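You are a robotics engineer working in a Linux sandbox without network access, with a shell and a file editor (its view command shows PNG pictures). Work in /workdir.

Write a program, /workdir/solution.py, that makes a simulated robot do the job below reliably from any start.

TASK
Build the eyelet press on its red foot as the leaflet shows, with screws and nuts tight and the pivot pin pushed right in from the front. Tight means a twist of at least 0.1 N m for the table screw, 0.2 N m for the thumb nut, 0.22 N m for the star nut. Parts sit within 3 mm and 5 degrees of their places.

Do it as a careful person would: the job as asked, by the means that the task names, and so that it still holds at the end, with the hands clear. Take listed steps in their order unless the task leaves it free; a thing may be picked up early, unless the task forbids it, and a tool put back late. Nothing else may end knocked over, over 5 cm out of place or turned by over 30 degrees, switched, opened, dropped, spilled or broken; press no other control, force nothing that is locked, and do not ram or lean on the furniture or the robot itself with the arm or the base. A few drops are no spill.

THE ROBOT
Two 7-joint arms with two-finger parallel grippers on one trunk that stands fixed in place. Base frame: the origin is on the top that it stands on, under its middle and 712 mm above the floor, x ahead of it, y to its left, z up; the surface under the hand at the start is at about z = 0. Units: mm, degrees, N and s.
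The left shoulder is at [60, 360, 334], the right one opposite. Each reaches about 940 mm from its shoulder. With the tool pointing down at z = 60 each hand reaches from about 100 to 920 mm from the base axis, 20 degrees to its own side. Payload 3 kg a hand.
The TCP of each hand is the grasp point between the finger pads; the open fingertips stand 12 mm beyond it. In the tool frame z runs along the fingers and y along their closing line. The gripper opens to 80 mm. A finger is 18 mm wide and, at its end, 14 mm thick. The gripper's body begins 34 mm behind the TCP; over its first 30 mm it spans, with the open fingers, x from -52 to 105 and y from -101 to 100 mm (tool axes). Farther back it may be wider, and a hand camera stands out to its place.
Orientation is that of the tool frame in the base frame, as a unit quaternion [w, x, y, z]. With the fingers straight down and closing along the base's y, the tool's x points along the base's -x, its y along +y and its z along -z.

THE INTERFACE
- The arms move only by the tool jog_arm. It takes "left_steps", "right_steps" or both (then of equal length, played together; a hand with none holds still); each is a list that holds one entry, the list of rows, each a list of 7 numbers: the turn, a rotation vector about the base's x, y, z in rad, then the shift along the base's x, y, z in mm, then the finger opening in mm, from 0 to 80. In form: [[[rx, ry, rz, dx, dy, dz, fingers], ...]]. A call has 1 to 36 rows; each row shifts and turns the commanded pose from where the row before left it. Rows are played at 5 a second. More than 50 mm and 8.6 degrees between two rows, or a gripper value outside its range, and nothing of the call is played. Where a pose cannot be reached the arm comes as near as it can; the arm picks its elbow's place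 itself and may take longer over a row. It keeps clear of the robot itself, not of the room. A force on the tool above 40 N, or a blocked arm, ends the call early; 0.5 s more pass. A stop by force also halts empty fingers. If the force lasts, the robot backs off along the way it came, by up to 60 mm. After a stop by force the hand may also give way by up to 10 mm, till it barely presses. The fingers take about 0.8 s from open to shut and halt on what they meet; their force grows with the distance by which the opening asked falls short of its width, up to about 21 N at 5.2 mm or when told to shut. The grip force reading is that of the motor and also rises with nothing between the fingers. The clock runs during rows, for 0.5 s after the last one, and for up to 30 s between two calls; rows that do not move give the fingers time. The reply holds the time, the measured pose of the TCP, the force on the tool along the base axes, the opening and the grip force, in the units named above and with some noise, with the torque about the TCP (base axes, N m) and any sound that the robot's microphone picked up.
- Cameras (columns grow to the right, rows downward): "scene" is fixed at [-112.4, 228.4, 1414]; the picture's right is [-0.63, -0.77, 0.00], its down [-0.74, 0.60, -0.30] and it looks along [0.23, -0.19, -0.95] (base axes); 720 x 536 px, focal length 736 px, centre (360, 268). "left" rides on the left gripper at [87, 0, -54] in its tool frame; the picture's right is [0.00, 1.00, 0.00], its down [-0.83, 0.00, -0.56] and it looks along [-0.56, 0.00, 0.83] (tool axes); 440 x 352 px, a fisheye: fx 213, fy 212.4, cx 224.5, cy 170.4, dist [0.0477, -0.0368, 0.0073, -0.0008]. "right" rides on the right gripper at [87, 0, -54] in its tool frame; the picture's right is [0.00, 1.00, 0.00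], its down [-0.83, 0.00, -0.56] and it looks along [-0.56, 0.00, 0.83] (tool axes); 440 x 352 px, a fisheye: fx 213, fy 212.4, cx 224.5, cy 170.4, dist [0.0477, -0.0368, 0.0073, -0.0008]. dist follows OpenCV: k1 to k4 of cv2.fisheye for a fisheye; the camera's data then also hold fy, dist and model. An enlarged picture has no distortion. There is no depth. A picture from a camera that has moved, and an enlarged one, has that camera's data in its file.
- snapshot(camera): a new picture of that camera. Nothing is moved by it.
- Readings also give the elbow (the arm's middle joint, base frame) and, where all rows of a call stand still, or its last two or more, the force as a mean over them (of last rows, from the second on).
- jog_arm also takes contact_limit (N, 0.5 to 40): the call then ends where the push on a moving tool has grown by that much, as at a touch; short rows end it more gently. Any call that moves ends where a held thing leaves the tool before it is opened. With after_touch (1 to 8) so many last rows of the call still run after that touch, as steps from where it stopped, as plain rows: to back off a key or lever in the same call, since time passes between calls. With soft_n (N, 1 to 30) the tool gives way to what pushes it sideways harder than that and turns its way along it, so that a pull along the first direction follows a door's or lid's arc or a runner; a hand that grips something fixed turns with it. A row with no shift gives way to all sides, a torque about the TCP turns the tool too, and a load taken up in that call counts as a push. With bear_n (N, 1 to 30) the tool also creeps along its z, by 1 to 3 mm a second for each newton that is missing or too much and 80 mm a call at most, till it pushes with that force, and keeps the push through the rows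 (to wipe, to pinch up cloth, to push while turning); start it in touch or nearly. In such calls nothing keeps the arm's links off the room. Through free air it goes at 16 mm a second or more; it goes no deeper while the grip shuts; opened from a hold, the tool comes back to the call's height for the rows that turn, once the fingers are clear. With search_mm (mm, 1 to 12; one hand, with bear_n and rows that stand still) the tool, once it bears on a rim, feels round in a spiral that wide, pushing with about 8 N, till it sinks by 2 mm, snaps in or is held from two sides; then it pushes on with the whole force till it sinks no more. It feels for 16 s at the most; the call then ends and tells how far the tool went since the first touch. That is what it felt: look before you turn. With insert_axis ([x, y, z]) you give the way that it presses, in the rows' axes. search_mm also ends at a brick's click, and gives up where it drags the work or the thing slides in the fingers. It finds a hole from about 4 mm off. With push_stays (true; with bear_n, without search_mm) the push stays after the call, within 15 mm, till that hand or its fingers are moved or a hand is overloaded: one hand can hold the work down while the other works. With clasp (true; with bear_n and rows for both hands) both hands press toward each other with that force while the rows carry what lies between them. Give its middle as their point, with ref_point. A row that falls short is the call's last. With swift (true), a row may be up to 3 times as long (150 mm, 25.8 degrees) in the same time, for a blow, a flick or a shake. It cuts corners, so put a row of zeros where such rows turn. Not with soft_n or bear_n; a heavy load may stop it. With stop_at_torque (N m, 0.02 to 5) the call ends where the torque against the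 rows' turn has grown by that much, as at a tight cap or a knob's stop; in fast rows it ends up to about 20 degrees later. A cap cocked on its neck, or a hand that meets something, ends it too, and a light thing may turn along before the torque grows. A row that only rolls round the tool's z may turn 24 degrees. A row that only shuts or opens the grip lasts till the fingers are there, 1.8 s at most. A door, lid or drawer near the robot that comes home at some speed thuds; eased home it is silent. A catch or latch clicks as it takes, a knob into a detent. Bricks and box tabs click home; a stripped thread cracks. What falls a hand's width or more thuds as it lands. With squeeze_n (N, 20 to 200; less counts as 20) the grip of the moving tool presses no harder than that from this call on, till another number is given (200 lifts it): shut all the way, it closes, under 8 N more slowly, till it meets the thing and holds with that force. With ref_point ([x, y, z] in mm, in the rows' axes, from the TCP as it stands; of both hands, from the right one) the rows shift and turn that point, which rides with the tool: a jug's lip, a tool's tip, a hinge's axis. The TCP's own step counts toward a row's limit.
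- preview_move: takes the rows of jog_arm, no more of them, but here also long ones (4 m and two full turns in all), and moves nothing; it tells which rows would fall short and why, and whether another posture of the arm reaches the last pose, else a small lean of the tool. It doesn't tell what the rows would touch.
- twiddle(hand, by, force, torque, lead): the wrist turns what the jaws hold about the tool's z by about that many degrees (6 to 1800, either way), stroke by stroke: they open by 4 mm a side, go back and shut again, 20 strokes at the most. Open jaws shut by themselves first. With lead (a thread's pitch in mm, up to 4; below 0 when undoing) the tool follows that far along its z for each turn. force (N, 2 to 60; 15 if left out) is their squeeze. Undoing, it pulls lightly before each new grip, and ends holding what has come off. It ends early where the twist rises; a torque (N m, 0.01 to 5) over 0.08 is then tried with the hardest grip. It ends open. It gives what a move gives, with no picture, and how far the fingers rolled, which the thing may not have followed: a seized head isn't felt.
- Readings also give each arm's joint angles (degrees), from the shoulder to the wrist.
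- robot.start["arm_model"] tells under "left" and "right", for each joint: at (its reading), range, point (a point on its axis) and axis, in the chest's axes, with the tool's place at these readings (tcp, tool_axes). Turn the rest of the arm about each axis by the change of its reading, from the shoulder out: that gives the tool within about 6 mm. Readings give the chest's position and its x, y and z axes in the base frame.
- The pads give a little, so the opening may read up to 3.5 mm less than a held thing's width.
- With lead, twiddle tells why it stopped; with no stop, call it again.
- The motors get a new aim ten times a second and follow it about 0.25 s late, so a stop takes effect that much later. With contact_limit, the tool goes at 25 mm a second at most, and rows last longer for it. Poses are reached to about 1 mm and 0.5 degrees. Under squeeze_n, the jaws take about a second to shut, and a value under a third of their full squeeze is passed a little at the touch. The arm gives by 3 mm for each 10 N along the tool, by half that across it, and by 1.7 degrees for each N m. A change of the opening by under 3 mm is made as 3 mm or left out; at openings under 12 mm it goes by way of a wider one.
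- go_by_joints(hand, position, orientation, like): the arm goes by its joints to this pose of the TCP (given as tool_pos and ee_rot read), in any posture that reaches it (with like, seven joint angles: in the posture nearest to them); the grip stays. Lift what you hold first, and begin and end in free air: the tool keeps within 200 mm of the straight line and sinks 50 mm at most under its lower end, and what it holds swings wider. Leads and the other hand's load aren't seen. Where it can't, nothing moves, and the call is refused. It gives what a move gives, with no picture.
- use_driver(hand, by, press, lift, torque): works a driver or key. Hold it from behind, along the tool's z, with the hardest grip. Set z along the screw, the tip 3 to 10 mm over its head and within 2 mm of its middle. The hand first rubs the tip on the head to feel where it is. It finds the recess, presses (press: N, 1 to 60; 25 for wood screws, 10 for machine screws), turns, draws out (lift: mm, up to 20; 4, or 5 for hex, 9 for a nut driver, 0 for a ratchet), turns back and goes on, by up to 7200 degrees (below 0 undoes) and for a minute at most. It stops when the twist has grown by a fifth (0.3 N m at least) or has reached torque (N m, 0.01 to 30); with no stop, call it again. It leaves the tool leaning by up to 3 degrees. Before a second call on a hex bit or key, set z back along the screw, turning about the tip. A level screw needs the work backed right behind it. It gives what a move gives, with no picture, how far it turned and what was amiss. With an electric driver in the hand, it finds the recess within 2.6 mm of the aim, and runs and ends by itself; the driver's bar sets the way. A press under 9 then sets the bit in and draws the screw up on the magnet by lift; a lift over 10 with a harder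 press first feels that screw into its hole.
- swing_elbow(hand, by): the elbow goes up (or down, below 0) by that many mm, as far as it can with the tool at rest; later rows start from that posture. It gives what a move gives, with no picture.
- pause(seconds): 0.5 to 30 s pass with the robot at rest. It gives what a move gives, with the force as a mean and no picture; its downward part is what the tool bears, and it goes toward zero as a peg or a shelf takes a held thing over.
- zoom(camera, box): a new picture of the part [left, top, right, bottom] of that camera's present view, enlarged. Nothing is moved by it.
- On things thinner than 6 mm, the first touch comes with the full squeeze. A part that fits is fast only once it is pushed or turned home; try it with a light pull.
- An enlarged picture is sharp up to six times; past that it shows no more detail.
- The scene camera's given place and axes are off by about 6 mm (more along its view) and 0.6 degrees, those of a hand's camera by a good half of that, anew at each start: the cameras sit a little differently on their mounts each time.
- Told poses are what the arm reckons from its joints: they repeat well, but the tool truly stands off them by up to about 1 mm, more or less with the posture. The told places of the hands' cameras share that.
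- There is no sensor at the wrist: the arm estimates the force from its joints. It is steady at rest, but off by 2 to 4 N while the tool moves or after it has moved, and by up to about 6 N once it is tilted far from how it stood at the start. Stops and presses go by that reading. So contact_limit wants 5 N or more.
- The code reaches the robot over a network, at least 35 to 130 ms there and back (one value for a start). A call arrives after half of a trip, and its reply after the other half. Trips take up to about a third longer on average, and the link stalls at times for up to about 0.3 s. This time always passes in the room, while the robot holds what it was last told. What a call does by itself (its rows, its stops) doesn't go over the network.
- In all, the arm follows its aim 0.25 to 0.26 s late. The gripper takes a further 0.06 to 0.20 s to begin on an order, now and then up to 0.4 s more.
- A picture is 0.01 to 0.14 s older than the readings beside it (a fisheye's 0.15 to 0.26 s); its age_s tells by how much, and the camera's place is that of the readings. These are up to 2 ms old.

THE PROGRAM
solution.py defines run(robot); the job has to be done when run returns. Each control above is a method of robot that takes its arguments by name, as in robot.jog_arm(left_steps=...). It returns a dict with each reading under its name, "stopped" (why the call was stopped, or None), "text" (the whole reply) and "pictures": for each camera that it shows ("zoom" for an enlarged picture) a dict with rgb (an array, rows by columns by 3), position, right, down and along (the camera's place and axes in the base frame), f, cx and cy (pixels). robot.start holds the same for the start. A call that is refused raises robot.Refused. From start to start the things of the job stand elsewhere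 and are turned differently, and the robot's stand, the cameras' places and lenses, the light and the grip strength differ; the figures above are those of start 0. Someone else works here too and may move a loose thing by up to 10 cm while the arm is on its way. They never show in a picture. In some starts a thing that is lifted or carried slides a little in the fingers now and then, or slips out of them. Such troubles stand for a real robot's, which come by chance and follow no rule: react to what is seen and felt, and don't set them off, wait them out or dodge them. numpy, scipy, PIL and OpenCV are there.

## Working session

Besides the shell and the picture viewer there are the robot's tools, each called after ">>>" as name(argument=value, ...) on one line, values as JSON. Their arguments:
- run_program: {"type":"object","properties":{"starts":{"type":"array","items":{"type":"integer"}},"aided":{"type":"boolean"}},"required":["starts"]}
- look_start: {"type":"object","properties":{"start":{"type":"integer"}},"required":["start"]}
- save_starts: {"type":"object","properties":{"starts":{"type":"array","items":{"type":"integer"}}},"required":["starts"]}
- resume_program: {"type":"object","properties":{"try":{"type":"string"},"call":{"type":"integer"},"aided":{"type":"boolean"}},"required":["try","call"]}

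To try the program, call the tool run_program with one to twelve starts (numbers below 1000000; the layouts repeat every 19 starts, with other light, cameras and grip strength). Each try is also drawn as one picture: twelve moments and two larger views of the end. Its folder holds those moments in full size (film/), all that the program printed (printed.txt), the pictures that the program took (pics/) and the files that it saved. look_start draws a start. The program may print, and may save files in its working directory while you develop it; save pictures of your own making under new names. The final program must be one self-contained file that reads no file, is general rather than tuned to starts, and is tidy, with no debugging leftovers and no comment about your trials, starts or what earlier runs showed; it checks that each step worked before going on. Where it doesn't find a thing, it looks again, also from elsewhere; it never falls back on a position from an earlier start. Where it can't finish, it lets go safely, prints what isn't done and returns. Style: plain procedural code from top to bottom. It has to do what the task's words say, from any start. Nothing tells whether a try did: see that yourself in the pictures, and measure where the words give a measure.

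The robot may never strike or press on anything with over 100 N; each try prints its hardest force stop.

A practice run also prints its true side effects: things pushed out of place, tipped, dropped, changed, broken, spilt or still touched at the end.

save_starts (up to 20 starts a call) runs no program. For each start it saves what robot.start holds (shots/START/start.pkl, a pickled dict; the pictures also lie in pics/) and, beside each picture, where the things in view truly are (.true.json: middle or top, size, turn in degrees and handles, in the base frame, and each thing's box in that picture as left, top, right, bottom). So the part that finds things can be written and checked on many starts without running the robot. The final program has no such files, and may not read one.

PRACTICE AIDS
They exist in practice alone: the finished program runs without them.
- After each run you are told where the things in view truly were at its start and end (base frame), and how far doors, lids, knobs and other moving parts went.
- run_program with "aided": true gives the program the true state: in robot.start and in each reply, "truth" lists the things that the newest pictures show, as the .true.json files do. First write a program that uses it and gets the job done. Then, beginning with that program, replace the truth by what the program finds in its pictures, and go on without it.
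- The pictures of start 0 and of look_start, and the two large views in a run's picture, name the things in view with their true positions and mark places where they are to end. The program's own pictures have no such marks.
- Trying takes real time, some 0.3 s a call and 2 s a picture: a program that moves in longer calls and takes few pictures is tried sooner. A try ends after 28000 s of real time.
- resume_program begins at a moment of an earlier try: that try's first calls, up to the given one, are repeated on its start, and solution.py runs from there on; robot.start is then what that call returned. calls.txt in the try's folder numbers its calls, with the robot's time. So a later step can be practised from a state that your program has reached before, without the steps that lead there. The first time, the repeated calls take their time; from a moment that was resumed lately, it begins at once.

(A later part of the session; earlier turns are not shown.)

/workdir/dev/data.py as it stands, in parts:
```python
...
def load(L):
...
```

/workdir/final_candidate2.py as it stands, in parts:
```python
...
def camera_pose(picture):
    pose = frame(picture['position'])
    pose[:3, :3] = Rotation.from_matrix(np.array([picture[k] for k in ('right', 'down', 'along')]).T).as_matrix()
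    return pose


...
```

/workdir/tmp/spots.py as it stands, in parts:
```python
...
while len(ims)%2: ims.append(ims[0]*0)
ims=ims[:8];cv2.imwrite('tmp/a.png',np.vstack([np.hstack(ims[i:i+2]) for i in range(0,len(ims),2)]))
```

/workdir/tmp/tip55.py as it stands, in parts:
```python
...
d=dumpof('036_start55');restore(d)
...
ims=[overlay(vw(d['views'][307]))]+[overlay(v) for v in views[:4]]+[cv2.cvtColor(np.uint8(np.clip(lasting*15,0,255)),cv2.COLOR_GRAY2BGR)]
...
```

>>> run_program(starts=[154,155,156,157,158,159,160])

```text
start 154: the program ran to its end; ended at 1966 s after 1707 calls; force stops 0; side effects: none; picture: runs/076_start154/film.png
truly, at the start (base frame, mm): press table middle [32.0, 171.0, 4.0], turned 75.0 degrees; eyelet anvil middle [236.0, -392.0, 17.0], turned 49.0 degrees; edge guide middle [279.0, 117.0, 9.0], turned 91.0 degrees; spacer tube middle [246.0, 242.0, 30.0], turned 84.0 degrees; press arm middle [362.0, 179.0, 39.0], turned 1.0 degrees; clamp collar middle [202.0, 181.0, 4.0], turned -177.0 degrees; return spring middle [176.0, 242.0, 13.0], turned -123.0 degrees; press ram middle [395.0, -369.0, 52.0], turned -90.0 degrees; press lever middle [366.0, -469.0, 11.0], turned 35.0 degrees; pivot pin middle [299.0, -366.0, 20.0], turned -90.0 degrees; table screw middle [395.0, -224.0, 19.0], turned -90.0 degrees; table screw middle [395.0, -267.0, 19.0], turned -90.0 degrees; thumb nut middle [195.0, -198.0, 8.0], turned -66.0 degrees; star nut middle [101.0, -214.0, 8.0], turned 10.0 degrees; desk fan vanes middle [414.0, 394.0, 265.0], turned to 0.0 degrees (shut 0.0, open 180.0); desk fan plug middle [685.0, 180.0, 160.0], turned -90.0 degrees
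truly, at the end (base frame, mm): press table middle [334.0, 15.0, 24.0], turned -90.0 degrees; edge guide middle [279.0, 117.0, 9.0], turned 91.0 degrees; spacer tube middle [246.0, 242.0, 30.0], turned 84.0 degrees; press arm middle [362.0, 179.0, 39.0], turned 1.0 degrees; clamp collar middle [202.0, 181.0, 4.0], turned -177.0 degrees; return spring middle [176.0, 242.0, 13.0], turned -123.0 degrees; press ram middle [395.0, -369.0, 52.0], turned -90.0 degrees; press lever middle [366.0, -469.0, 11.0], turned 35.0 degrees; pivot pin middle [299.0, -366.0, 20.0], turned -90.0 degrees; table screw middle [334.0, 43.0, 21.0], turned 166.0 degrees; table screw middle [334.0, -13.0, 21.0], turned 136.0 degrees; thumb nut middle [195.0, -198.0, 8.0], turned -66.0 degrees; star nut middle [101.0, -214.0, 8.0], turned 10.0 degrees; desk fan vanes middle [414.0, 394.0, 265.0], turned to 0.0 degrees (shut 0.0, open 180.0)
truly, parts that move: desk fan vanes turns from 0 (shut) to 180 (open) degrees: 0 at the start, 0 to 0 on the way, 0 at the end; desk fan speed dial turns from 0 (shut) to 120 (open) degrees: 0 at the start, 0 to 0 on the way, 0 at the end; heel strap turns from 0 (shut) to 150 (open) degrees: 0 at the start, 0 to 0 on the way, 0 at the end; heel strap turns from 0 (shut) to 150 (open) degrees: 0 at the start, 0 to 0 on the way, 0 at the end; heel strap turns from 0 (shut) to 150 (open) degrees: 0 at the start, 0 to 0 on the way, 0 at the end
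anvil: the left hand was stopped: stopped in row 5 (left hand): the held thing left the tool; the commanded pose is now the measured one
anvil: the anvil is not to be found
anvil: the anvil is not to be found
anvil: the anvil is not to be found
anvil: the anvil is not to be found
anvil: the anvil is not to be found
anvil: the anvil is not to be found
anvil: the anvil is not to be found
anvil: the anvil is not to be found
not done: mount anvil
not done: mount guide
not done: mount thumb
not done: run down thumb
not done: mount tube
not done: clear ground arm
not done: mount arm
not done: mount spring
not done: mount collar
not done: mount ram
not done: mount star
not done: run down star
not done: mount lever
not done: mount pin
not done: straighten lever

start 155: the program ran to its end; ended at 2362 s after 1408 calls; force stops 0; side effects: none; picture: runs/076_start155/film.png
truly, at the start (base frame, mm): press table middle [217.0, 315.0, 4.0], turned 147.0 degrees; eyelet anvil middle [327.0, -356.0, 25.0], turned 76.0 degrees; edge guide middle [293.0, 124.0, 9.0], turned 8.0 degrees; spacer tube middle [304.0, 203.0, 30.0], turned 13.0 degrees; press arm middle [416.0, 160.0, 39.0], turned -96.0 degrees; clamp collar middle [352.0, 128.0, 4.0], turned -33.0 degrees; return spring middle [167.0, 211.0, 13.0], turned -138.0 degrees; press ram middle [413.0, -400.0, 52.0], turned -81.0 degrees; press lever middle [422.0, -111.0, 11.0], turned -101.0 degrees; pivot pin middle [317.0, -413.0, 20.0], turned -81.0 degrees; table screw middle [389.0, -257.0, 19.0], turned -81.0 degrees; table screw middle [396.0, -299.0, 19.0], turned -81.0 degrees; thumb nut middle [160.0, -224.0, 8.0], turned -70.0 degrees; star nut middle [170.0, -287.0, 8.0], turned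 -115.0 degrees; desk fan vanes middle [414.0, 393.0, 265.0], turned to 0.0 degrees (shut 0.0, open 180.0); leaflet middle [570.0, -133.0, 133.0], turned -92.0 degrees
truly, at the end (base frame, mm): press table middle [334.0, 16.0, 24.0], turned -90.0 degrees; eyelet anvil middle [334.0, 15.0, 25.0], turned 31.0 degrees; edge guide middle [334.0, -44.0, 29.0], turned -90.0 degrees; spacer tube middle [334.0, -102.0, 50.0], turned 90.0 degrees; press arm middle [334.0, -44.0, 119.0], turned -90.0 degrees; clamp collar middle [334.0, -103.0, 106.0], turned 177.0 degrees; return spring middle [334.0, 14.0, 115.0], turned -43.0 degrees; press ram middle [335.0, 14.0, 94.0], turned -121.0 degrees; press lever middle [334.0, 23.0, 145.0], turned -90.0 degrees; pivot pin middle [333.0, -35.0, 145.0], turned -90.0 degrees; table screw middle [334.0, 43.0, 21.0], turned 146.0 degrees; table screw middle [334.0, -13.0, 21.0], turned -130.0 degrees; thumb nut middle [334.0, -48.0, 38.0], turned -179.0 degrees; star nut middle [334.0, -102.0, 118.0], turned 53.0 degrees; desk fan vanes middle [414.0, 393.0, 265.0], turned to 0.0 degrees (shut 0.0, open 180.0)
truly, parts that move: desk fan vanes turns from 0 (shut) to 180 (open) degrees: 0 at the start, 0 to 0 on the way, 0 at the end; desk fan speed dial turns from 0 (shut) to 120 (open) degrees: 0 at the start, 0 to 0 on the way, 0 at the end
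thumb nut: tightened with 0.41 N m
star nut: tightened with 0.55 N m

start 156: the program ran to its end; ended at 2178 s after 1340 calls; force stops 0; side effects: none; picture: runs/076_start156/film.png
truly, at the start (base frame, mm): press table middle [275.0, 195.0, 4.0], turned -60.0 degrees; eyelet anvil middle [207.0, -313.0, 17.0], turned 180.0 degrees; edge guide middle [178.0, 241.0, 9.0], turned 79.0 degrees; spacer tube middle [84.0, 202.0, 30.0], turned -122.0 degrees; press arm middle [410.0, 182.0, 39.0], turned -88.0 degrees; clamp collar middle [233.0, 330.0, 4.0], turned 92.0 degrees; return spring middle [265.0, 425.0, 13.0], turned -92.0 degrees; press ram middle [388.0, -269.0, 52.0], turned -89.0 degrees; press lever middle [403.0, -412.0, 11.0], turned 173.0 degrees; pivot pin middle [292.0, -268.0, 20.0], turned -89.0 degrees; table screw middle [387.0, -124.0, 19.0], turned -89.0 degrees; table screw middle [387.0, -167.0, 19.0], turned -89.0 degrees; thumb nut middle [166.0, -115.0, 8.0], turned -59.0 degrees; star nut middle [160.0, -180.0, 8.0], turned -79.0 degrees; desk fan vanes middle [414.0, 443.0, 265.0], turned to 0.0 degrees (shut 0.0, open 180.0); leaflet middle [573.0, -43.0, 133.0], turned -88.0 degrees
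truly, at the end (base frame, mm): press table middle [334.0, 65.0, 24.0], turned -90.0 degrees; eyelet anvil middle [334.0, 64.0, 25.0], turned -150.0 degrees; edge guide middle [334.0, 6.0, 29.0], turned -90.0 degrees; spacer tube middle [334.0, -52.0, 50.0], turned 90.0 degrees; press arm middle [334.0, 6.0, 119.0], turned -90.0 degrees; clamp collar middle [334.0, -53.0, 106.0], turned 91.0 degrees; return spring middle [334.0, 64.0, 115.0], turned 12.0 degrees; press ram middle [334.0, 64.0, 94.0], turned -45.0 degrees; press lever middle [334.0, 74.0, 145.0], turned -90.0 degrees; pivot pin middle [333.0, 15.0, 145.0], turned -90.0 degrees; table screw middle [334.0, 93.0, 21.0], turned 150.0 degrees; table screw middle [334.0, 37.0, 21.0], turned 176.0 degrees; thumb nut middle [334.0, 2.0, 38.0], turned 101.0 degrees; star nut middle [334.0, -52.0, 118.0], turned 57.0 degrees; desk fan vanes middle [414.0, 443.0, 265.0], turned to 0.0 degrees (shut 0.0, open 180.0)
truly, parts that move: desk fan vanes turns from 0 (shut) to 180 (open) degrees: 0 at the start, 0 to 0 on the way, 0 at the end; desk fan speed dial turns from 0 (shut) to 120 (open) degrees: 0 at the start, 0 to 0 on the way, 0 at the end
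thumb nut: tightened with 0.53 N m
star nut: tightened with 0.55 N m

start 157: the program ran to its end; ended at 2744 s after 1672 calls; force stops 0; side effects: none; picture: runs/076_start157/film.png
truly, at the start (base frame, mm): press table middle [133.0, 80.0, 4.0], turned -38.0 degrees; eyelet anvil middle [163.0, -253.0, 17.0], turned 130.0 degrees; edge guide middle [264.0, 71.0, 9.0], turned -4.0 degrees; spacer tube middle [360.0, 115.0, 30.0], turned -166.0 degrees; press arm middle [281.0, 250.0, 39.0], turned -88.0 degrees; clamp collar middle [160.0, 268.0, 4.0], turned -99.0 degrees; return spring middle [217.0, 253.0, 13.0], turned 66.0 degrees; press ram middle [408.0, -413.0, 52.0], turned -93.0 degrees; press lever middle [406.0, -141.0, 11.0], turned 92.0 degrees; pivot pin middle [312.0, -405.0, 20.0], turned -93.0 degrees; table screw middle [416.0, -269.0, 19.0], turned -93.0 degrees; table screw middle [414.0, -312.0, 19.0], turned -93.0 degrees; thumb nut middle [228.0, -227.0, 8.0], turned 34.0 degrees; star nut middle [224.0, -362.0, 8.0], turned -82.0 degrees; desk fan plug middle [685.0, 130.0, 160.0], turned -90.0 degrees; desk fan vanes middle [414.0, 344.0, 265.0], turned to 0.0 degrees (shut 0.0, open 180.0)
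truly, at the end (base frame, mm): press table middle [334.0, -34.0, 24.0], turned 90.0 degrees; eyelet anvil middle [334.0, -35.0, 25.0], turned -134.0 degrees; edge guide middle [334.0, -94.0, 29.0], turned -90.0 degrees; spacer tube middle [334.0, -152.0, 50.0], turned 0.0 degrees; press arm middle [335.0, -94.0, 119.0], turned -91.0 degrees; clamp collar middle [334.0, -153.0, 106.0], turned -101.0 degrees; return spring middle [336.0, -35.0, 115.0], turned 58.0 degrees; press ram middle [336.0, -35.0, 94.0], turned -31.0 degrees; press lever middle [334.0, -26.0, 145.0], turned -89.0 degrees; pivot pin middle [334.0, -85.0, 145.0], turned -91.0 degrees; table screw middle [334.0, -7.0, 21.0], turned -139.0 degrees; table screw middle [334.0, -63.0, 21.0], turned 65.0 degrees; thumb nut middle [334.0, -98.0, 38.0], turned -73.0 degrees; star nut middle [334.0, -152.0, 118.0], turned 158.0 degrees; desk fan vanes middle [414.0, 344.0, 265.0], turned to -0.0 degrees (shut 0.0, open 180.0)
truly, parts that move: desk fan vanes turns from 0 (shut) to 180 (open) degrees: 0 at the start, 0 to 0 on the way, -0 at the end; desk fan speed dial turns from 0 (shut) to 120 (open) degrees: 0 at the start, 0 to 0 on the way, 0 at the end
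anvil: the anvil is not where it was
thumb nut: tightened with 0.30 N m
star nut: tightened with 0.51 N m

start 158: the program ran to its end; ended at 2542 s after 1621 calls; force stops 0; side effects: none; picture: runs/076_start158/film.png
truly, at the start (base frame, mm): press table middle [309.0, 84.0, 4.0], turned 77.0 degrees; eyelet anvil middle [410.0, -15.0, 17.0], turned -176.0 degrees; edge guide middle [198.0, 146.0, 9.0], turned 161.0 degrees; spacer tube middle [202.0, 237.0, 30.0], turned 58.0 degrees; press arm middle [407.0, 96.0, 39.0], turned -89.0 degrees; clamp collar middle [261.0, 303.0, 4.0], turned -40.0 degrees; return spring middle [101.0, 88.0, 13.0], turned 22.0 degrees; press ram middle [400.0, -409.0, 52.0], turned -98.0 degrees; press lever middle [362.0, -308.0, 20.0], turned -98.0 degrees; pivot pin middle [306.0, -393.0, 20.0], turned -98.0 degrees; table screw middle [421.0, -266.0, 19.0], turned -98.0 degrees; table screw middle [415.0, -308.0, 19.0], turned -98.0 degrees; thumb nut middle [209.0, -236.0, 8.0], turned -127.0 degrees; star nut middle [105.0, -210.0, 8.0], turned -113.0 degrees; desk fan vanes middle [414.0, 344.0, 265.0], turned to 0.0 degrees (shut 0.0, open 180.0); desk fan plug middle [685.0, 130.0, 160.0], turned -90.0 degrees
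truly, at the end (base frame, mm): press table middle [334.0, -36.0, 24.0], turned 90.0 degrees; eyelet anvil middle [334.0, -36.0, 25.0], turned 153.0 degrees; edge guide middle [334.0, -94.0, 29.0], turned -90.0 degrees; spacer tube middle [334.0, -152.0, 50.0], turned 91.0 degrees; press arm middle [335.0, -94.0, 119.0], turned -91.0 degrees; clamp collar middle [334.0, -153.0, 106.0], turned 35.0 degrees; return spring middle [335.0, -35.0, 115.0], turned 47.0 degrees; press ram middle [336.0, -36.0, 94.0], turned 44.0 degrees; press lever middle [335.0, -27.0, 145.0], turned -89.0 degrees; pivot pin middle [334.0, -85.0, 145.0], turned -90.0 degrees; table screw middle [334.0, -7.0, 21.0], turned -70.0 degrees; table screw middle [334.0, -63.0, 21.0], turned -95.0 degrees; thumb nut middle [334.0, -98.0, 38.0], turned 81.0 degrees; star nut middle [334.0, -152.0, 118.0], turned -85.0 degrees; desk fan vanes middle [414.0, 344.0, 265.0], turned to 0.0 degrees (shut 0.0, open 180.0)
truly, parts that move: desk fan vanes turns from 0 (shut) to 180 (open) degrees: 0 at the start, 0 to 0 on the way, 0 at the end; desk fan speed dial turns from 0 (shut) to 120 (open) degrees: 0 at the start, 0 to 0 on the way, 0 at the end
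guide: the right hand was stopped: stopped in row 11 (right hand): the held thing left the tool; the commanded pose is now the measured one
thumb nut: tightened with 0.47 N m
star: the left hand was stopped: stopped in row 5 (left hand): the held thing left the tool; the commanded pose is now the measured one
star nut: tightened with 0.55 N m

start 159: the program ran to its end; ended at 3007 s after 1921 calls; force stops 0; side effects: none; picture: runs/076_start159/film.png
truly, at the start (base frame, mm): press table middle [306.0, 123.0, 4.0], turned -97.0 degrees; eyelet anvil middle [437.0, -103.0, 17.0], turned 62.0 degrees; edge guide middle [462.0, 155.0, 9.0], turned -172.0 degrees; spacer tube middle [151.0, 104.0, 30.0], turned 9.0 degrees; press arm middle [385.0, 107.0, 39.0], turned 101.0 degrees; clamp collar middle [217.0, 121.0, 4.0], turned -144.0 degrees; return spring middle [185.0, 238.0, 13.0], turned 52.0 degrees; press ram middle [422.0, -403.0, 52.0], turned -85.0 degrees; press lever middle [454.0, -466.0, 11.0], turned 8.0 degrees; pivot pin middle [326.0, -409.0, 20.0], turned -85.0 degrees; table screw middle [409.0, -259.0, 19.0], turned -85.0 degrees; table screw middle [413.0, -301.0, 19.0], turned -85.0 degrees; thumb nut middle [109.0, -228.0, 8.0], turned -93.0 degrees; star nut middle [218.0, -350.0, 8.0], turned -94.0 degrees; desk fan vanes middle [414.0, 344.0, 265.0], turned to 0.0 degrees (shut 0.0, open 180.0); desk fan plug middle [685.0, 130.0, 160.0], turned -90.0 degrees
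truly, at the end (base frame, mm): press table middle [334.0, -36.0, 24.0], turned -90.0 degrees; eyelet anvil middle [334.0, -35.0, 25.0], turned 2.0 degrees; edge guide middle [334.0, -94.0, 29.0], turned -90.0 degrees; spacer tube middle [334.0, -152.0, 50.0], turned 0.0 degrees; press arm middle [334.0, -94.0, 119.0], turned -90.0 degrees; clamp collar middle [334.0, -152.0, 106.0], turned -176.0 degrees; return spring middle [334.0, -36.0, 115.0], turned 24.0 degrees; press ram middle [334.0, -36.0, 94.0], turned -17.0 degrees; press lever middle [334.0, -26.0, 145.0], turned -90.0 degrees; pivot pin middle [334.0, -85.0, 145.0], turned -90.0 degrees; table screw middle [334.0, -7.0, 21.0], turned -100.0 degrees; table screw middle [334.0, -63.0, 21.0], turned -62.0 degrees; thumb nut middle [334.0, -98.0, 38.0], turned 150.0 degrees; star nut middle [334.0, -152.0, 118.0], turned -81.0 degrees; desk fan vanes middle [416.0, 343.0, 265.0], turned to -0.0 degrees (shut 0.0, open 180.0)
truly, parts that move: desk fan vanes turns from 0 (shut) to 180 (open) degrees: 0 at the start, 0 to 0 on the way, -0 at the end; desk fan speed dial turns from 0 (shut) to 120 (open) degrees: 0 at the start, 0 to 0 on the way, 0 at the end
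table: the left hand was stopped: stopped in row 6 (left hand): the held thing left the tool; the commanded pose is now the measured one
screw1: the left hand was stopped: stopped in row 1 (left hand): the held thing left the tool; the commanded pose is now the measured one
guide: the hand met something while lining up
thumb nut: tightened with 0.31 N m
star nut: tightened with 0.55 N m

start 160: the program ran to its end; ended at 2730 s after 1695 calls; force stops 0; side effects: none; picture: runs/076_start160/film.png
truly, at the start (base frame, mm): press table middle [310.0, 91.0, 4.0], turned -88.0 degrees; eyelet anvil middle [283.0, -328.0, 25.0], turned -100.0 degrees; edge guide middle [84.0, 234.0, 9.0], turned -166.0 degrees; spacer tube middle [120.0, 71.0, 30.0], turned 157.0 degrees; press arm middle [437.0, 140.0, 39.0], turned 179.0 degrees; clamp collar middle [152.0, 130.0, 4.0], turned 36.0 degrees; return spring middle [234.0, 88.0, 13.0], turned 89.0 degrees; press ram middle [410.0, -387.0, 52.0], turned -84.0 degrees; press lever middle [359.0, -507.0, 11.0], turned -6.0 degrees; pivot pin middle [314.0, -394.0, 20.0], turned -84.0 degrees; table screw middle [394.0, -243.0, 19.0], turned -84.0 degrees; table screw middle [399.0, -285.0, 19.0], turned -84.0 degrees; thumb nut middle [204.0, -245.0, 8.0], turned -73.0 degrees; star nut middle [114.0, -251.0, 8.0], turned 114.0 degrees; desk fan vanes middle [414.0, 344.0, 265.0], turned to 0.0 degrees (shut 0.0, open 180.0); leaflet middle [561.0, -178.0, 133.0], turned -92.0 degrees
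truly, at the end (base frame, mm): press table middle [334.0, -36.0, 24.0], turned -90.0 degrees; eyelet anvil middle [334.0, -35.0, 25.0], turned -111.0 degrees; edge guide middle [334.0, -94.0, 29.0], turned -90.0 degrees; spacer tube middle [334.0, -152.0, 50.0], turned -180.0 degrees; press arm middle [334.0, -94.0, 119.0], turned -90.0 degrees; clamp collar middle [334.0, -153.0, 106.0], turned 36.0 degrees; return spring middle [334.0, -36.0, 115.0], turned 133.0 degrees; press ram middle [334.0, -36.0, 94.0], turned -31.0 degrees; press lever middle [334.0, -26.0, 145.0], turned -90.0 degrees; pivot pin middle [333.0, -85.0, 145.0], turned -90.0 degrees; table screw middle [334.0, -7.0, 21.0], turned -121.0 degrees; table screw middle [334.0, -63.0, 21.0], turned -163.0 degrees; thumb nut middle [334.0, -98.0, 38.0], turned -144.0 degrees; star nut middle [334.0, -152.0, 118.0], turned -119.0 degrees; desk fan vanes middle [414.0, 344.0, 265.0], turned to 0.0 degrees (shut 0.0, open 180.0)
truly, parts that move: desk fan vanes turns from 0 (shut) to 180 (open) degrees: 0 at the start, 0 to 0 on the way, 0 at the end; desk fan speed dial turns from 0 (shut) to 120 (open) degrees: 0 at the start, 0 to 0 on the way, 0 at the end
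table: the left hand was stopped: stopped in row 17 (left hand): the held thing left the tool; the commanded pose is now the measured one
screw2: the hand met something while lining up
anvil: the anvil did not go home
thumb nut: tightened with 0.55 N m
arm: the right hand was stopped: stopped in row 16 (right hand): the held thing left the tool; the commanded pose is now the measured one
star nut: tightened with 0.55 N m
```

View /workdir/runs/076_start154/film.png

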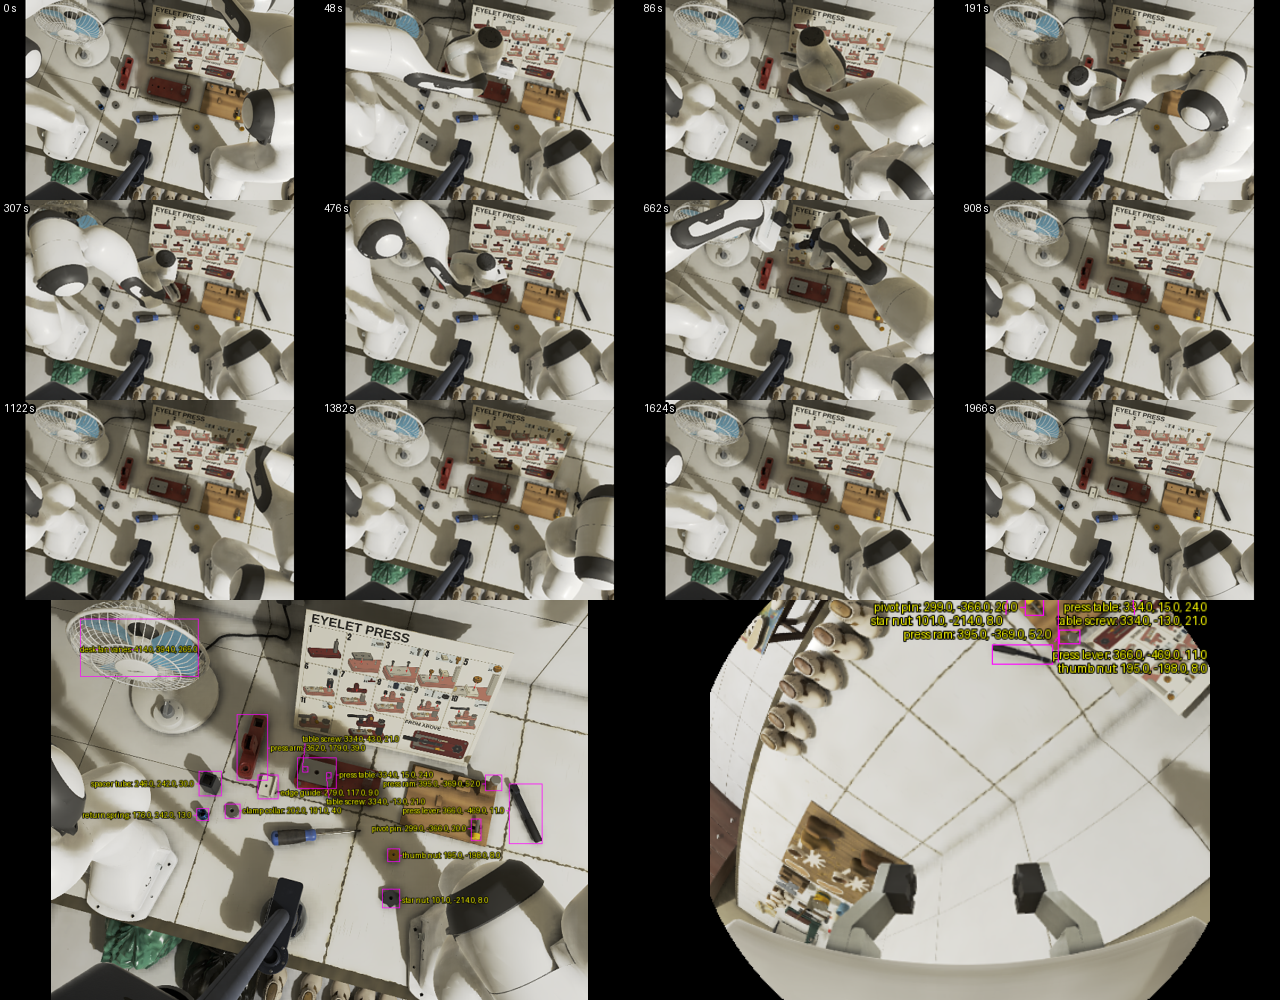

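```bash
cd /workdir; ls runs/076_start154 runs/076_start154/film; ls runs/076_start154/pics | wc -l; ls runs/076_start154/pics | sed -n '1,6p;400,404p'; grep -l "anvil is not to be found" runs/*/printed.txt
```

```text
runs/076_start154:
calls.txt
film
film.png
pics
printed.txt
solution.py

runs/076_start154/film:
00_0s.png
01_48s.png
02_86s.png
03_191s.png
04_307s.png
05_476s.png
06_662s.png
07_908s.png
08_1122s.png
09_1382s.png
10_1624s.png
11_1966s.png
1720
000_left.json
000_left.png
000_right.json
000_right.png
000_scene.json
000_scene.png
1207_zoom.png
1210_zoom.json
1210_zoom.png
1219_zoom.json
1219_zoom.png
runs/041_start83/printed.txt
runs/042_start107/printed.txt
runs/072_start131/printed.txt
runs/076_start154/printed.txt
```

```bash
cd /workdir && cat > tmp/crop2.py <<'E'
import sys,glob,json,cv2,numpy as np
run,a,b=sys.argv[1],int(sys.argv[2]),int(sys.argv[3]);p=np.array(eval(sys.argv[4]),float);R=float(sys.argv[5]);ims=[]
for f in sorted(glob.glob(f'runs/{run}/pics/*_zoom.json'),key=lambda f:int(f.split('/')[-1].split('_')[0])):
    n=int(f.split('/')[-1].split('_')[0])
    if a<=n<=b:
        c=json.load(open(f)); d=p-np.array(c['position']); x,y,z=[d@np.array(c[k]) for k in('right','down','along')]
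        im=cv2.imread(f[:-4]+'png'); u=(c['cx']+c['f']*x/z,c['cy']+c['f']*y/z)
        if z>20 and 5<u[0]<im.shape[1]-5 and 5<u[1]<im.shape[0]-5:
            s=int(R*c['f']/z); im=cv2.resize(cv2.getRectSubPix(im,(2*s,2*s),u),(300,300),interpolation=cv2.INTER_CUBIC)
            cv2.putText(im,'c%d d%.0f'%(n,z),(5,15),0,.5,(255,0,255),1); ims.append(im)
print(len(ims)); ims=ims[:15]
while len(ims)%5: ims.append(ims[0]*0)
cv2.imwrite('tmp/a.png',np.vstack([np.hstack(ims[i:i+5]) for i in range(0,len(ims),5)]))
E
python tmp/crop2.py 076_start154 400 900 236,-392,8 70; awk '$2>780 && $2<900' runs/076_start154/calls.txt | head -60 | tr '\n' ';'
```

```text
57
547 780.9 s jog_arm;548 782.3 s jog_arm;549 783.6 s jog_arm;550 785.0 s jog_arm;551 786.3 s jog_arm;552 787.7 s jog_arm;553 789.0 s jog_arm;554 790.4 s jog_arm;555 791.8 s jog_arm;556 793.1 s jog_arm;557 794.9 s jog_arm;558 799.6 s jog_arm;559 801.1 s jog_arm;560 803.1 s go_by_joints;561 804.9 s go_by_joints;562 806.8 s go_by_joints;563 811.6 s jog_arm;564 811.7 s zoom;565 811.7 s zoom;566 814.5 s jog_arm;567 815.6 s jog_arm;568 816.8 s jog_arm;569 819.3 s jog_arm;570 820.9 s jog_arm;571 822.2 s jog_arm;572 826.8 s jog_arm;573 826.9 s zoom;574 826.9 s zoom;575 829.1 s go_by_joints;576 831.0 s go_by_joints;577 834.1 s go_by_joints;578 835.3 s jog_arm;579 835.3 s zoom;580 841.4 s jog_arm;581 845.1 s jog_arm;582 846.4 s jog_arm;583 848.6 s jog_arm;584 848.6 s zoom;585 854.6 s jog_arm;586 854.7 s zoom;587 862.6 s jog_arm;588 864.5 s go_by_joints;589 867.1 s go_by_joints;590 870.0 s go_by_joints;591 872.9 s go_by_joints;592 874.0 s jog_arm;593 874.1 s zoom;594 880.1 s jog_arm;595 880.1 s zoom;596 881.3 s jog_arm;597 882.5 s jog_arm;598 883.6 s jog_arm;599 884.8 s jog_arm;600 888.1 s jog_arm;601 889.5 s jog_arm;602 889.5 s zoom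;603 891.1 s jog_arm;604 892.6 s jog_arm;605 897.5 s jog_arm;606 899.1 s jog_arm;
```

View /workdir/tmp/a.png

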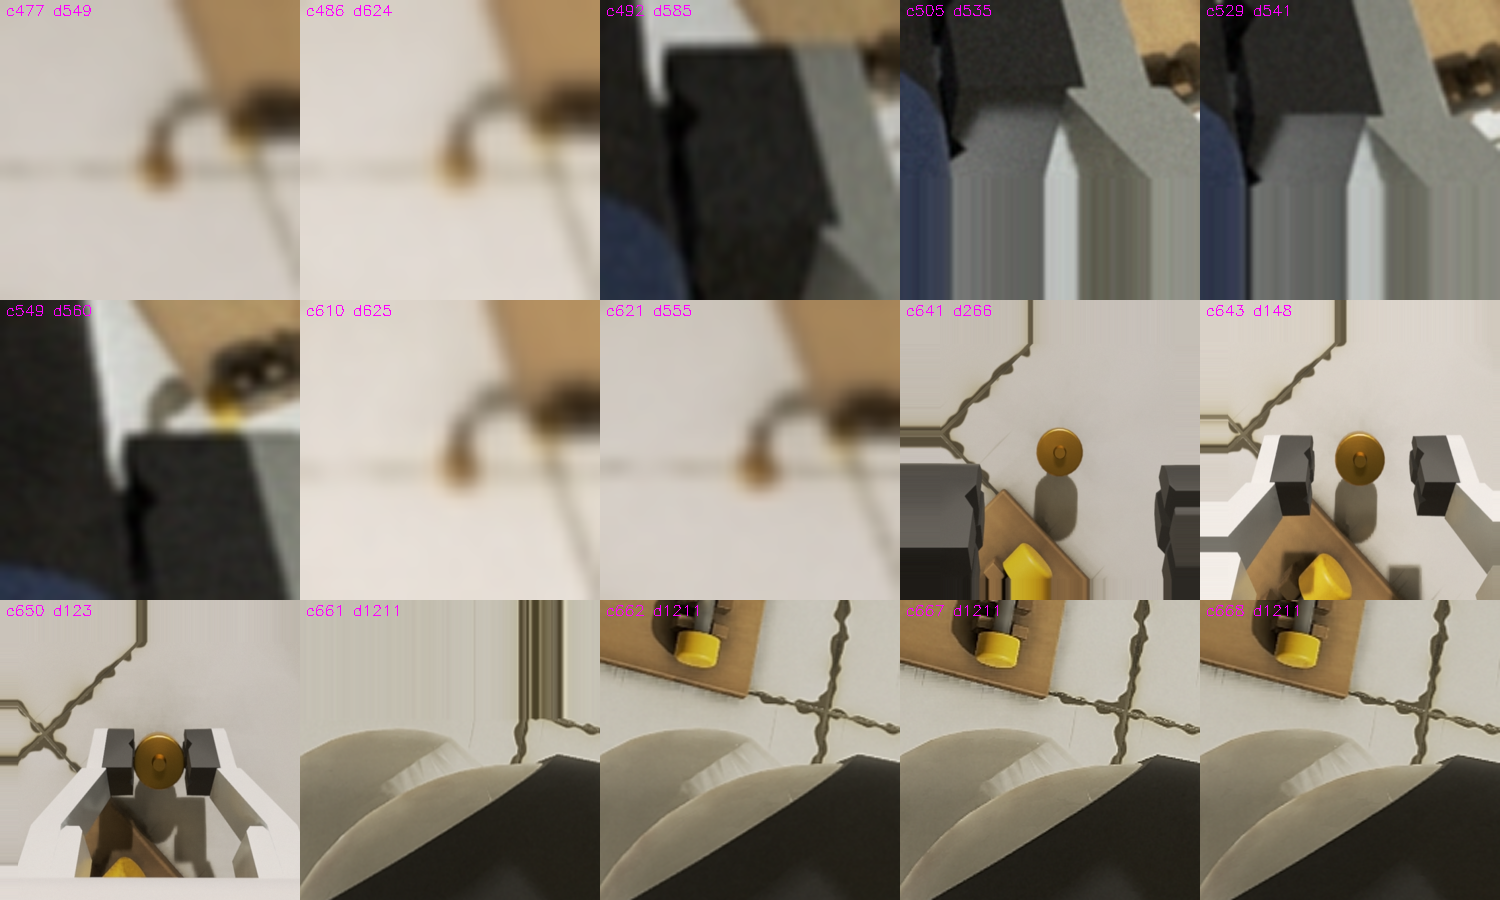

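```bash
cd /workdir && python tmp/crop2.py 076_start154 690 1100 236,-392,0 60; sed -n 638,660p runs/076_start154/calls.txt | tr '\n' ';'; for r in 041_start83 042_start107 072_start131; do echo $r; grep -n -B4 -m1 "TROUBLE mount anvil" runs/$r/log.txt | cut -c1-200; done; echo; grep -h "TROUBLE mount anvil.*\(left the tool\|stopped on its way\|left the fingers\)" runs/*/log.txt -H | cut -c1-150
```

```text
80
638 915.3 s zoom;639 915.4 s zoom;640 915.4 s zoom;641 915.5 s zoom;642 915.5 s zoom;643 915.6 s zoom;644 915.6 s zoom;645 915.7 s zoom;646 915.8 s zoom;647 917.5 s go_by_joints;648 918.5 s jog_arm;649 918.6 s zoom;650 918.6 s zoom;651 918.7 s zoom;652 918.7 s zoom;653 918.8 s zoom;654 918.9 s zoom;655 918.9 s zoom;656 919.0 s zoom;657 919.1 s zoom;658 919.1 s zoom;659 919.2 s zoom;660 919.2 s zoom;041_start83
303-[907 1349s]    fit anvil [203]  d [ 0.12 -0.05 -0.02] [0.   0.   0.01] score 0.76 sight 1.00
304-[912 1357s]    fit anvil [204] hold d [ 0.15 -0.02  0.01] [0.   0.03 0.  ] score 0.50 sight 0.45
305-[914 1360s]   > jog_arm stopped in row 4 (left hand): the held thing left the tool; the commanded pose is now the measured one
306-[914 1360s] take anvil <left tilt 0 cost 1 1 wait -45 at (438.0 -102.2 33.5 | -29.9 -0.0 0.0) top [ 438. -102.  178.]> RAISED Blocked('the left hand was stopped: stopped in row 4 (left hand): the 
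307:[914 1360s] TROUBLE mount anvil the left hand was stopped: stopped in row 4 (left hand): the held thing left the tool; the commanded pose is now the measured one
042_start107
322-[1142 1786s] plan_move anvil <dict> <24> [(0.0 0.0 0.0 | 0.0 0.0 0.0)] 26.50 <function firm at 0x7f88c20819e0> 36  -> <right tilt 30 cost 2 10 wait -45 at (301.1 -507.1 36.9 | -45.0 30.0 -0.0) top
323-[1149 1828s]    fit anvil [320]  d [ 0.77 -1.03 -0.  ] [ 0.   -0.    0.02] score 0.77 sight 1.00
324-[1151 1834s]    fit anvil [321]  d [1.63 0.25 0.  ] [-0.  0.  0.] score 0.03 sight 1.00
325-[1151 1834s] take anvil <right tilt 30 cost 2 10 wait -45 at (301.1 -507.1 36.9 | -45.0 30.0 -0.0) top [ 301. -507.  182.]> RAISED Trouble('the anvil is not where it was')
326:[1151 1834s] TROUBLE mount anvil the anvil is not where it was
072_start131
248-[665 1059s] MARK put_back driver
249-[665 1059s] plan_move anvil <dict> <24> [(0.0 0.0 0.0 | 0.0 0.0 0.0)] 26.50 <function firm at 0x7fd1ff8f65c0> 36  -> <right tilt 30 cost 5 15 wait 0 at (494.2 -582.9 36.9 | -120.0 30.0 -0.0) top [
250-[673 1084s]    fit anvil [198]  d [ 0.72 -0.39 -0.  ] [-0. -0. -0.] score 0.14 sight 1.00
251-[673 1084s] take anvil <right tilt 30 cost 5 15 wait 0 at (494.2 -582.9 36.9 | -120.0 30.0 -0.0) top [ 494. -583.  182.]> RAISED Trouble('the anvil is not where it was')
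252:[673 1084s] TROUBLE mount anvil the anvil is not where it was

runs/034_start10/log.txt:[204 245s] TROUBLE mount anvil the left arm was stopped on its way
runs/038_start59/log.txt:[1578 1219s] TROUBLE mount anvil the right hand was stopped: stopped in row 5 (right hand): the held thing left the tool; the
runs/041_start83/log.txt:[914 1360s] TROUBLE mount anvil the left hand was stopped: stopped in row 4 (left hand): the held thing left the tool; the co
runs/042_start107/log.txt:[1633 2469s] TROUBLE mount anvil the right arm was stopped on its way
runs/072_start131/log.txt:[784 1186s] TROUBLE mount anvil the right arm was stopped on its way
runs/072_start131/log.txt:[943 1387s] TROUBLE mount anvil the left arm was stopped on its way
runs/072_start131/log.txt:[1206 1628s] TROUBLE mount anvil the left hand was stopped: stopped in row 5 (left hand): the held thing left the tool; the 
```

View /workdir/tmp/a.png

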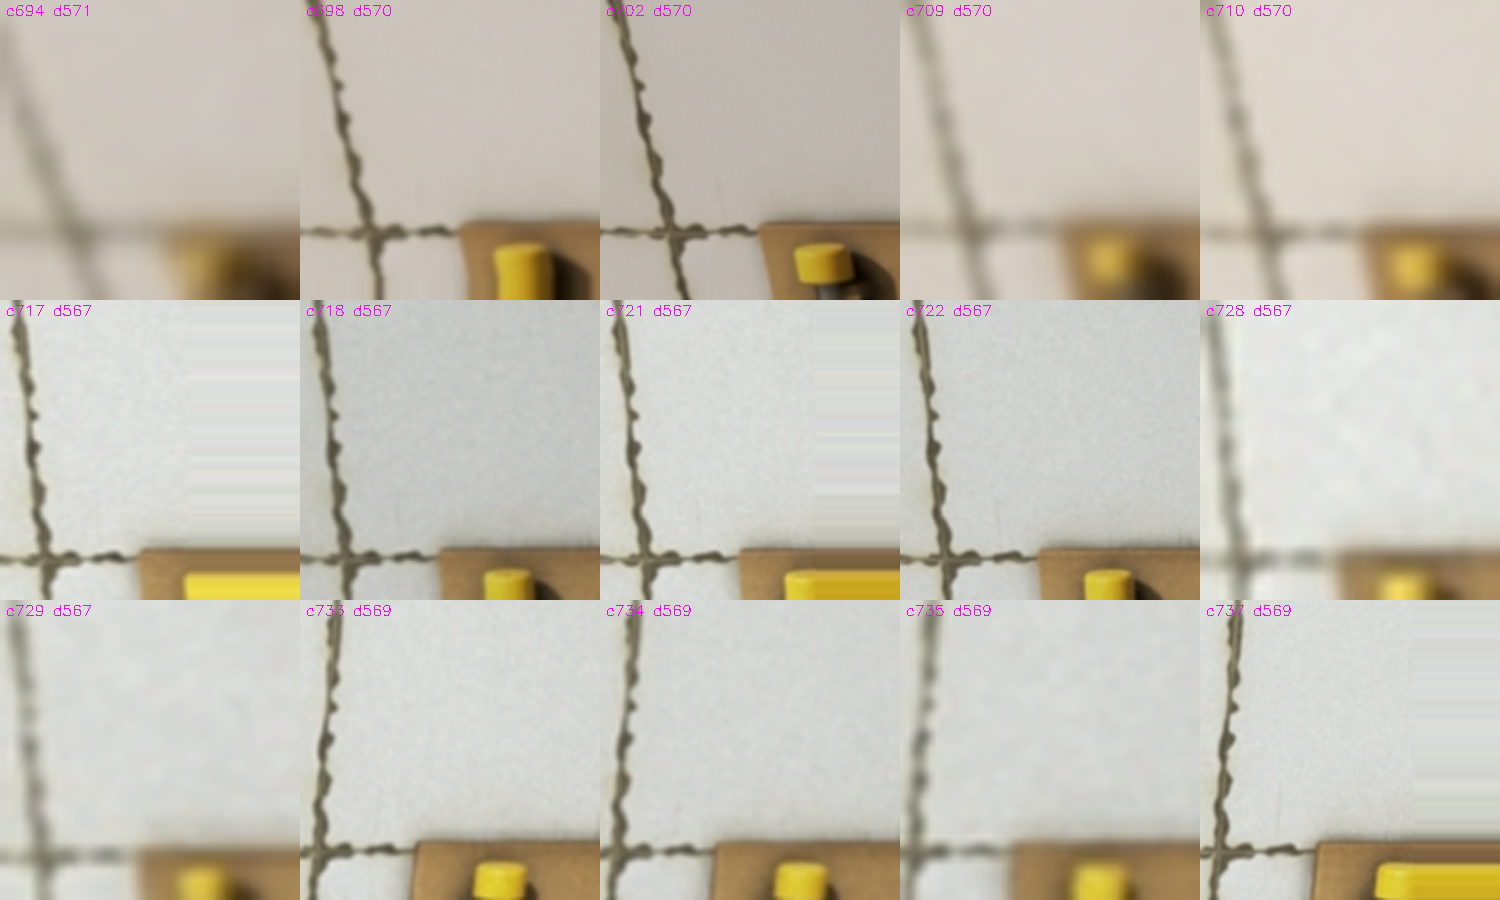

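```bash
cd /workdir && cat dev/watch.py; for r in runs/*_start83 runs/*_start131 runs/*_start59; do echo "== $r $(wc -l < $r/printed.txt)"; done; grep -l "truth" runs/*/solution.py | tail -12
```

```text
_ask2 = ask
def ask(control, **k):
    r = _ask2(control, **k)
    if control in ('jog_arm', 'go_by_joints'):
        for hand, (name, hold) in list(state['held'].items()):
            if k.get('hand') == hand or hand + '_steps' in k:
                _ask2('pause', seconds=.5)
                v = regard(hand, name, tool(hand) @ hold); QUIET[0] += 1
                p, s, _ = settle(name, tool(hand) @ hold, v, (5, .5, 6, .5, 5, .5), about=tool(hand)); QUIET[0] -= 1
                log('WATCH', control, hand, v[0]['n'], pp(inv(tool(hand)) @ p @ inv(hold)), '%.2f' % s, read(hand, 'width'), read(hand, 'grip_force'), pp(tool(hand) @ FLIP), read(hand, 'ft_force'))
    return r
== runs/041_start83 25
== runs/072_start131 25
== runs/038_start59 31
runs/015_start30/solution.py
runs/016_start31/solution.py
runs/016_start32/solution.py
runs/016_start33/solution.py
runs/016_start34/solution.py
runs/016_start35/solution.py
runs/016_start36/solution.py
runs/016_start37/solution.py
runs/035_start13/solution.py
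runs/039_start62/solution.py
runs/040_start62/solution.py
runs/064_start114/solution.py
```

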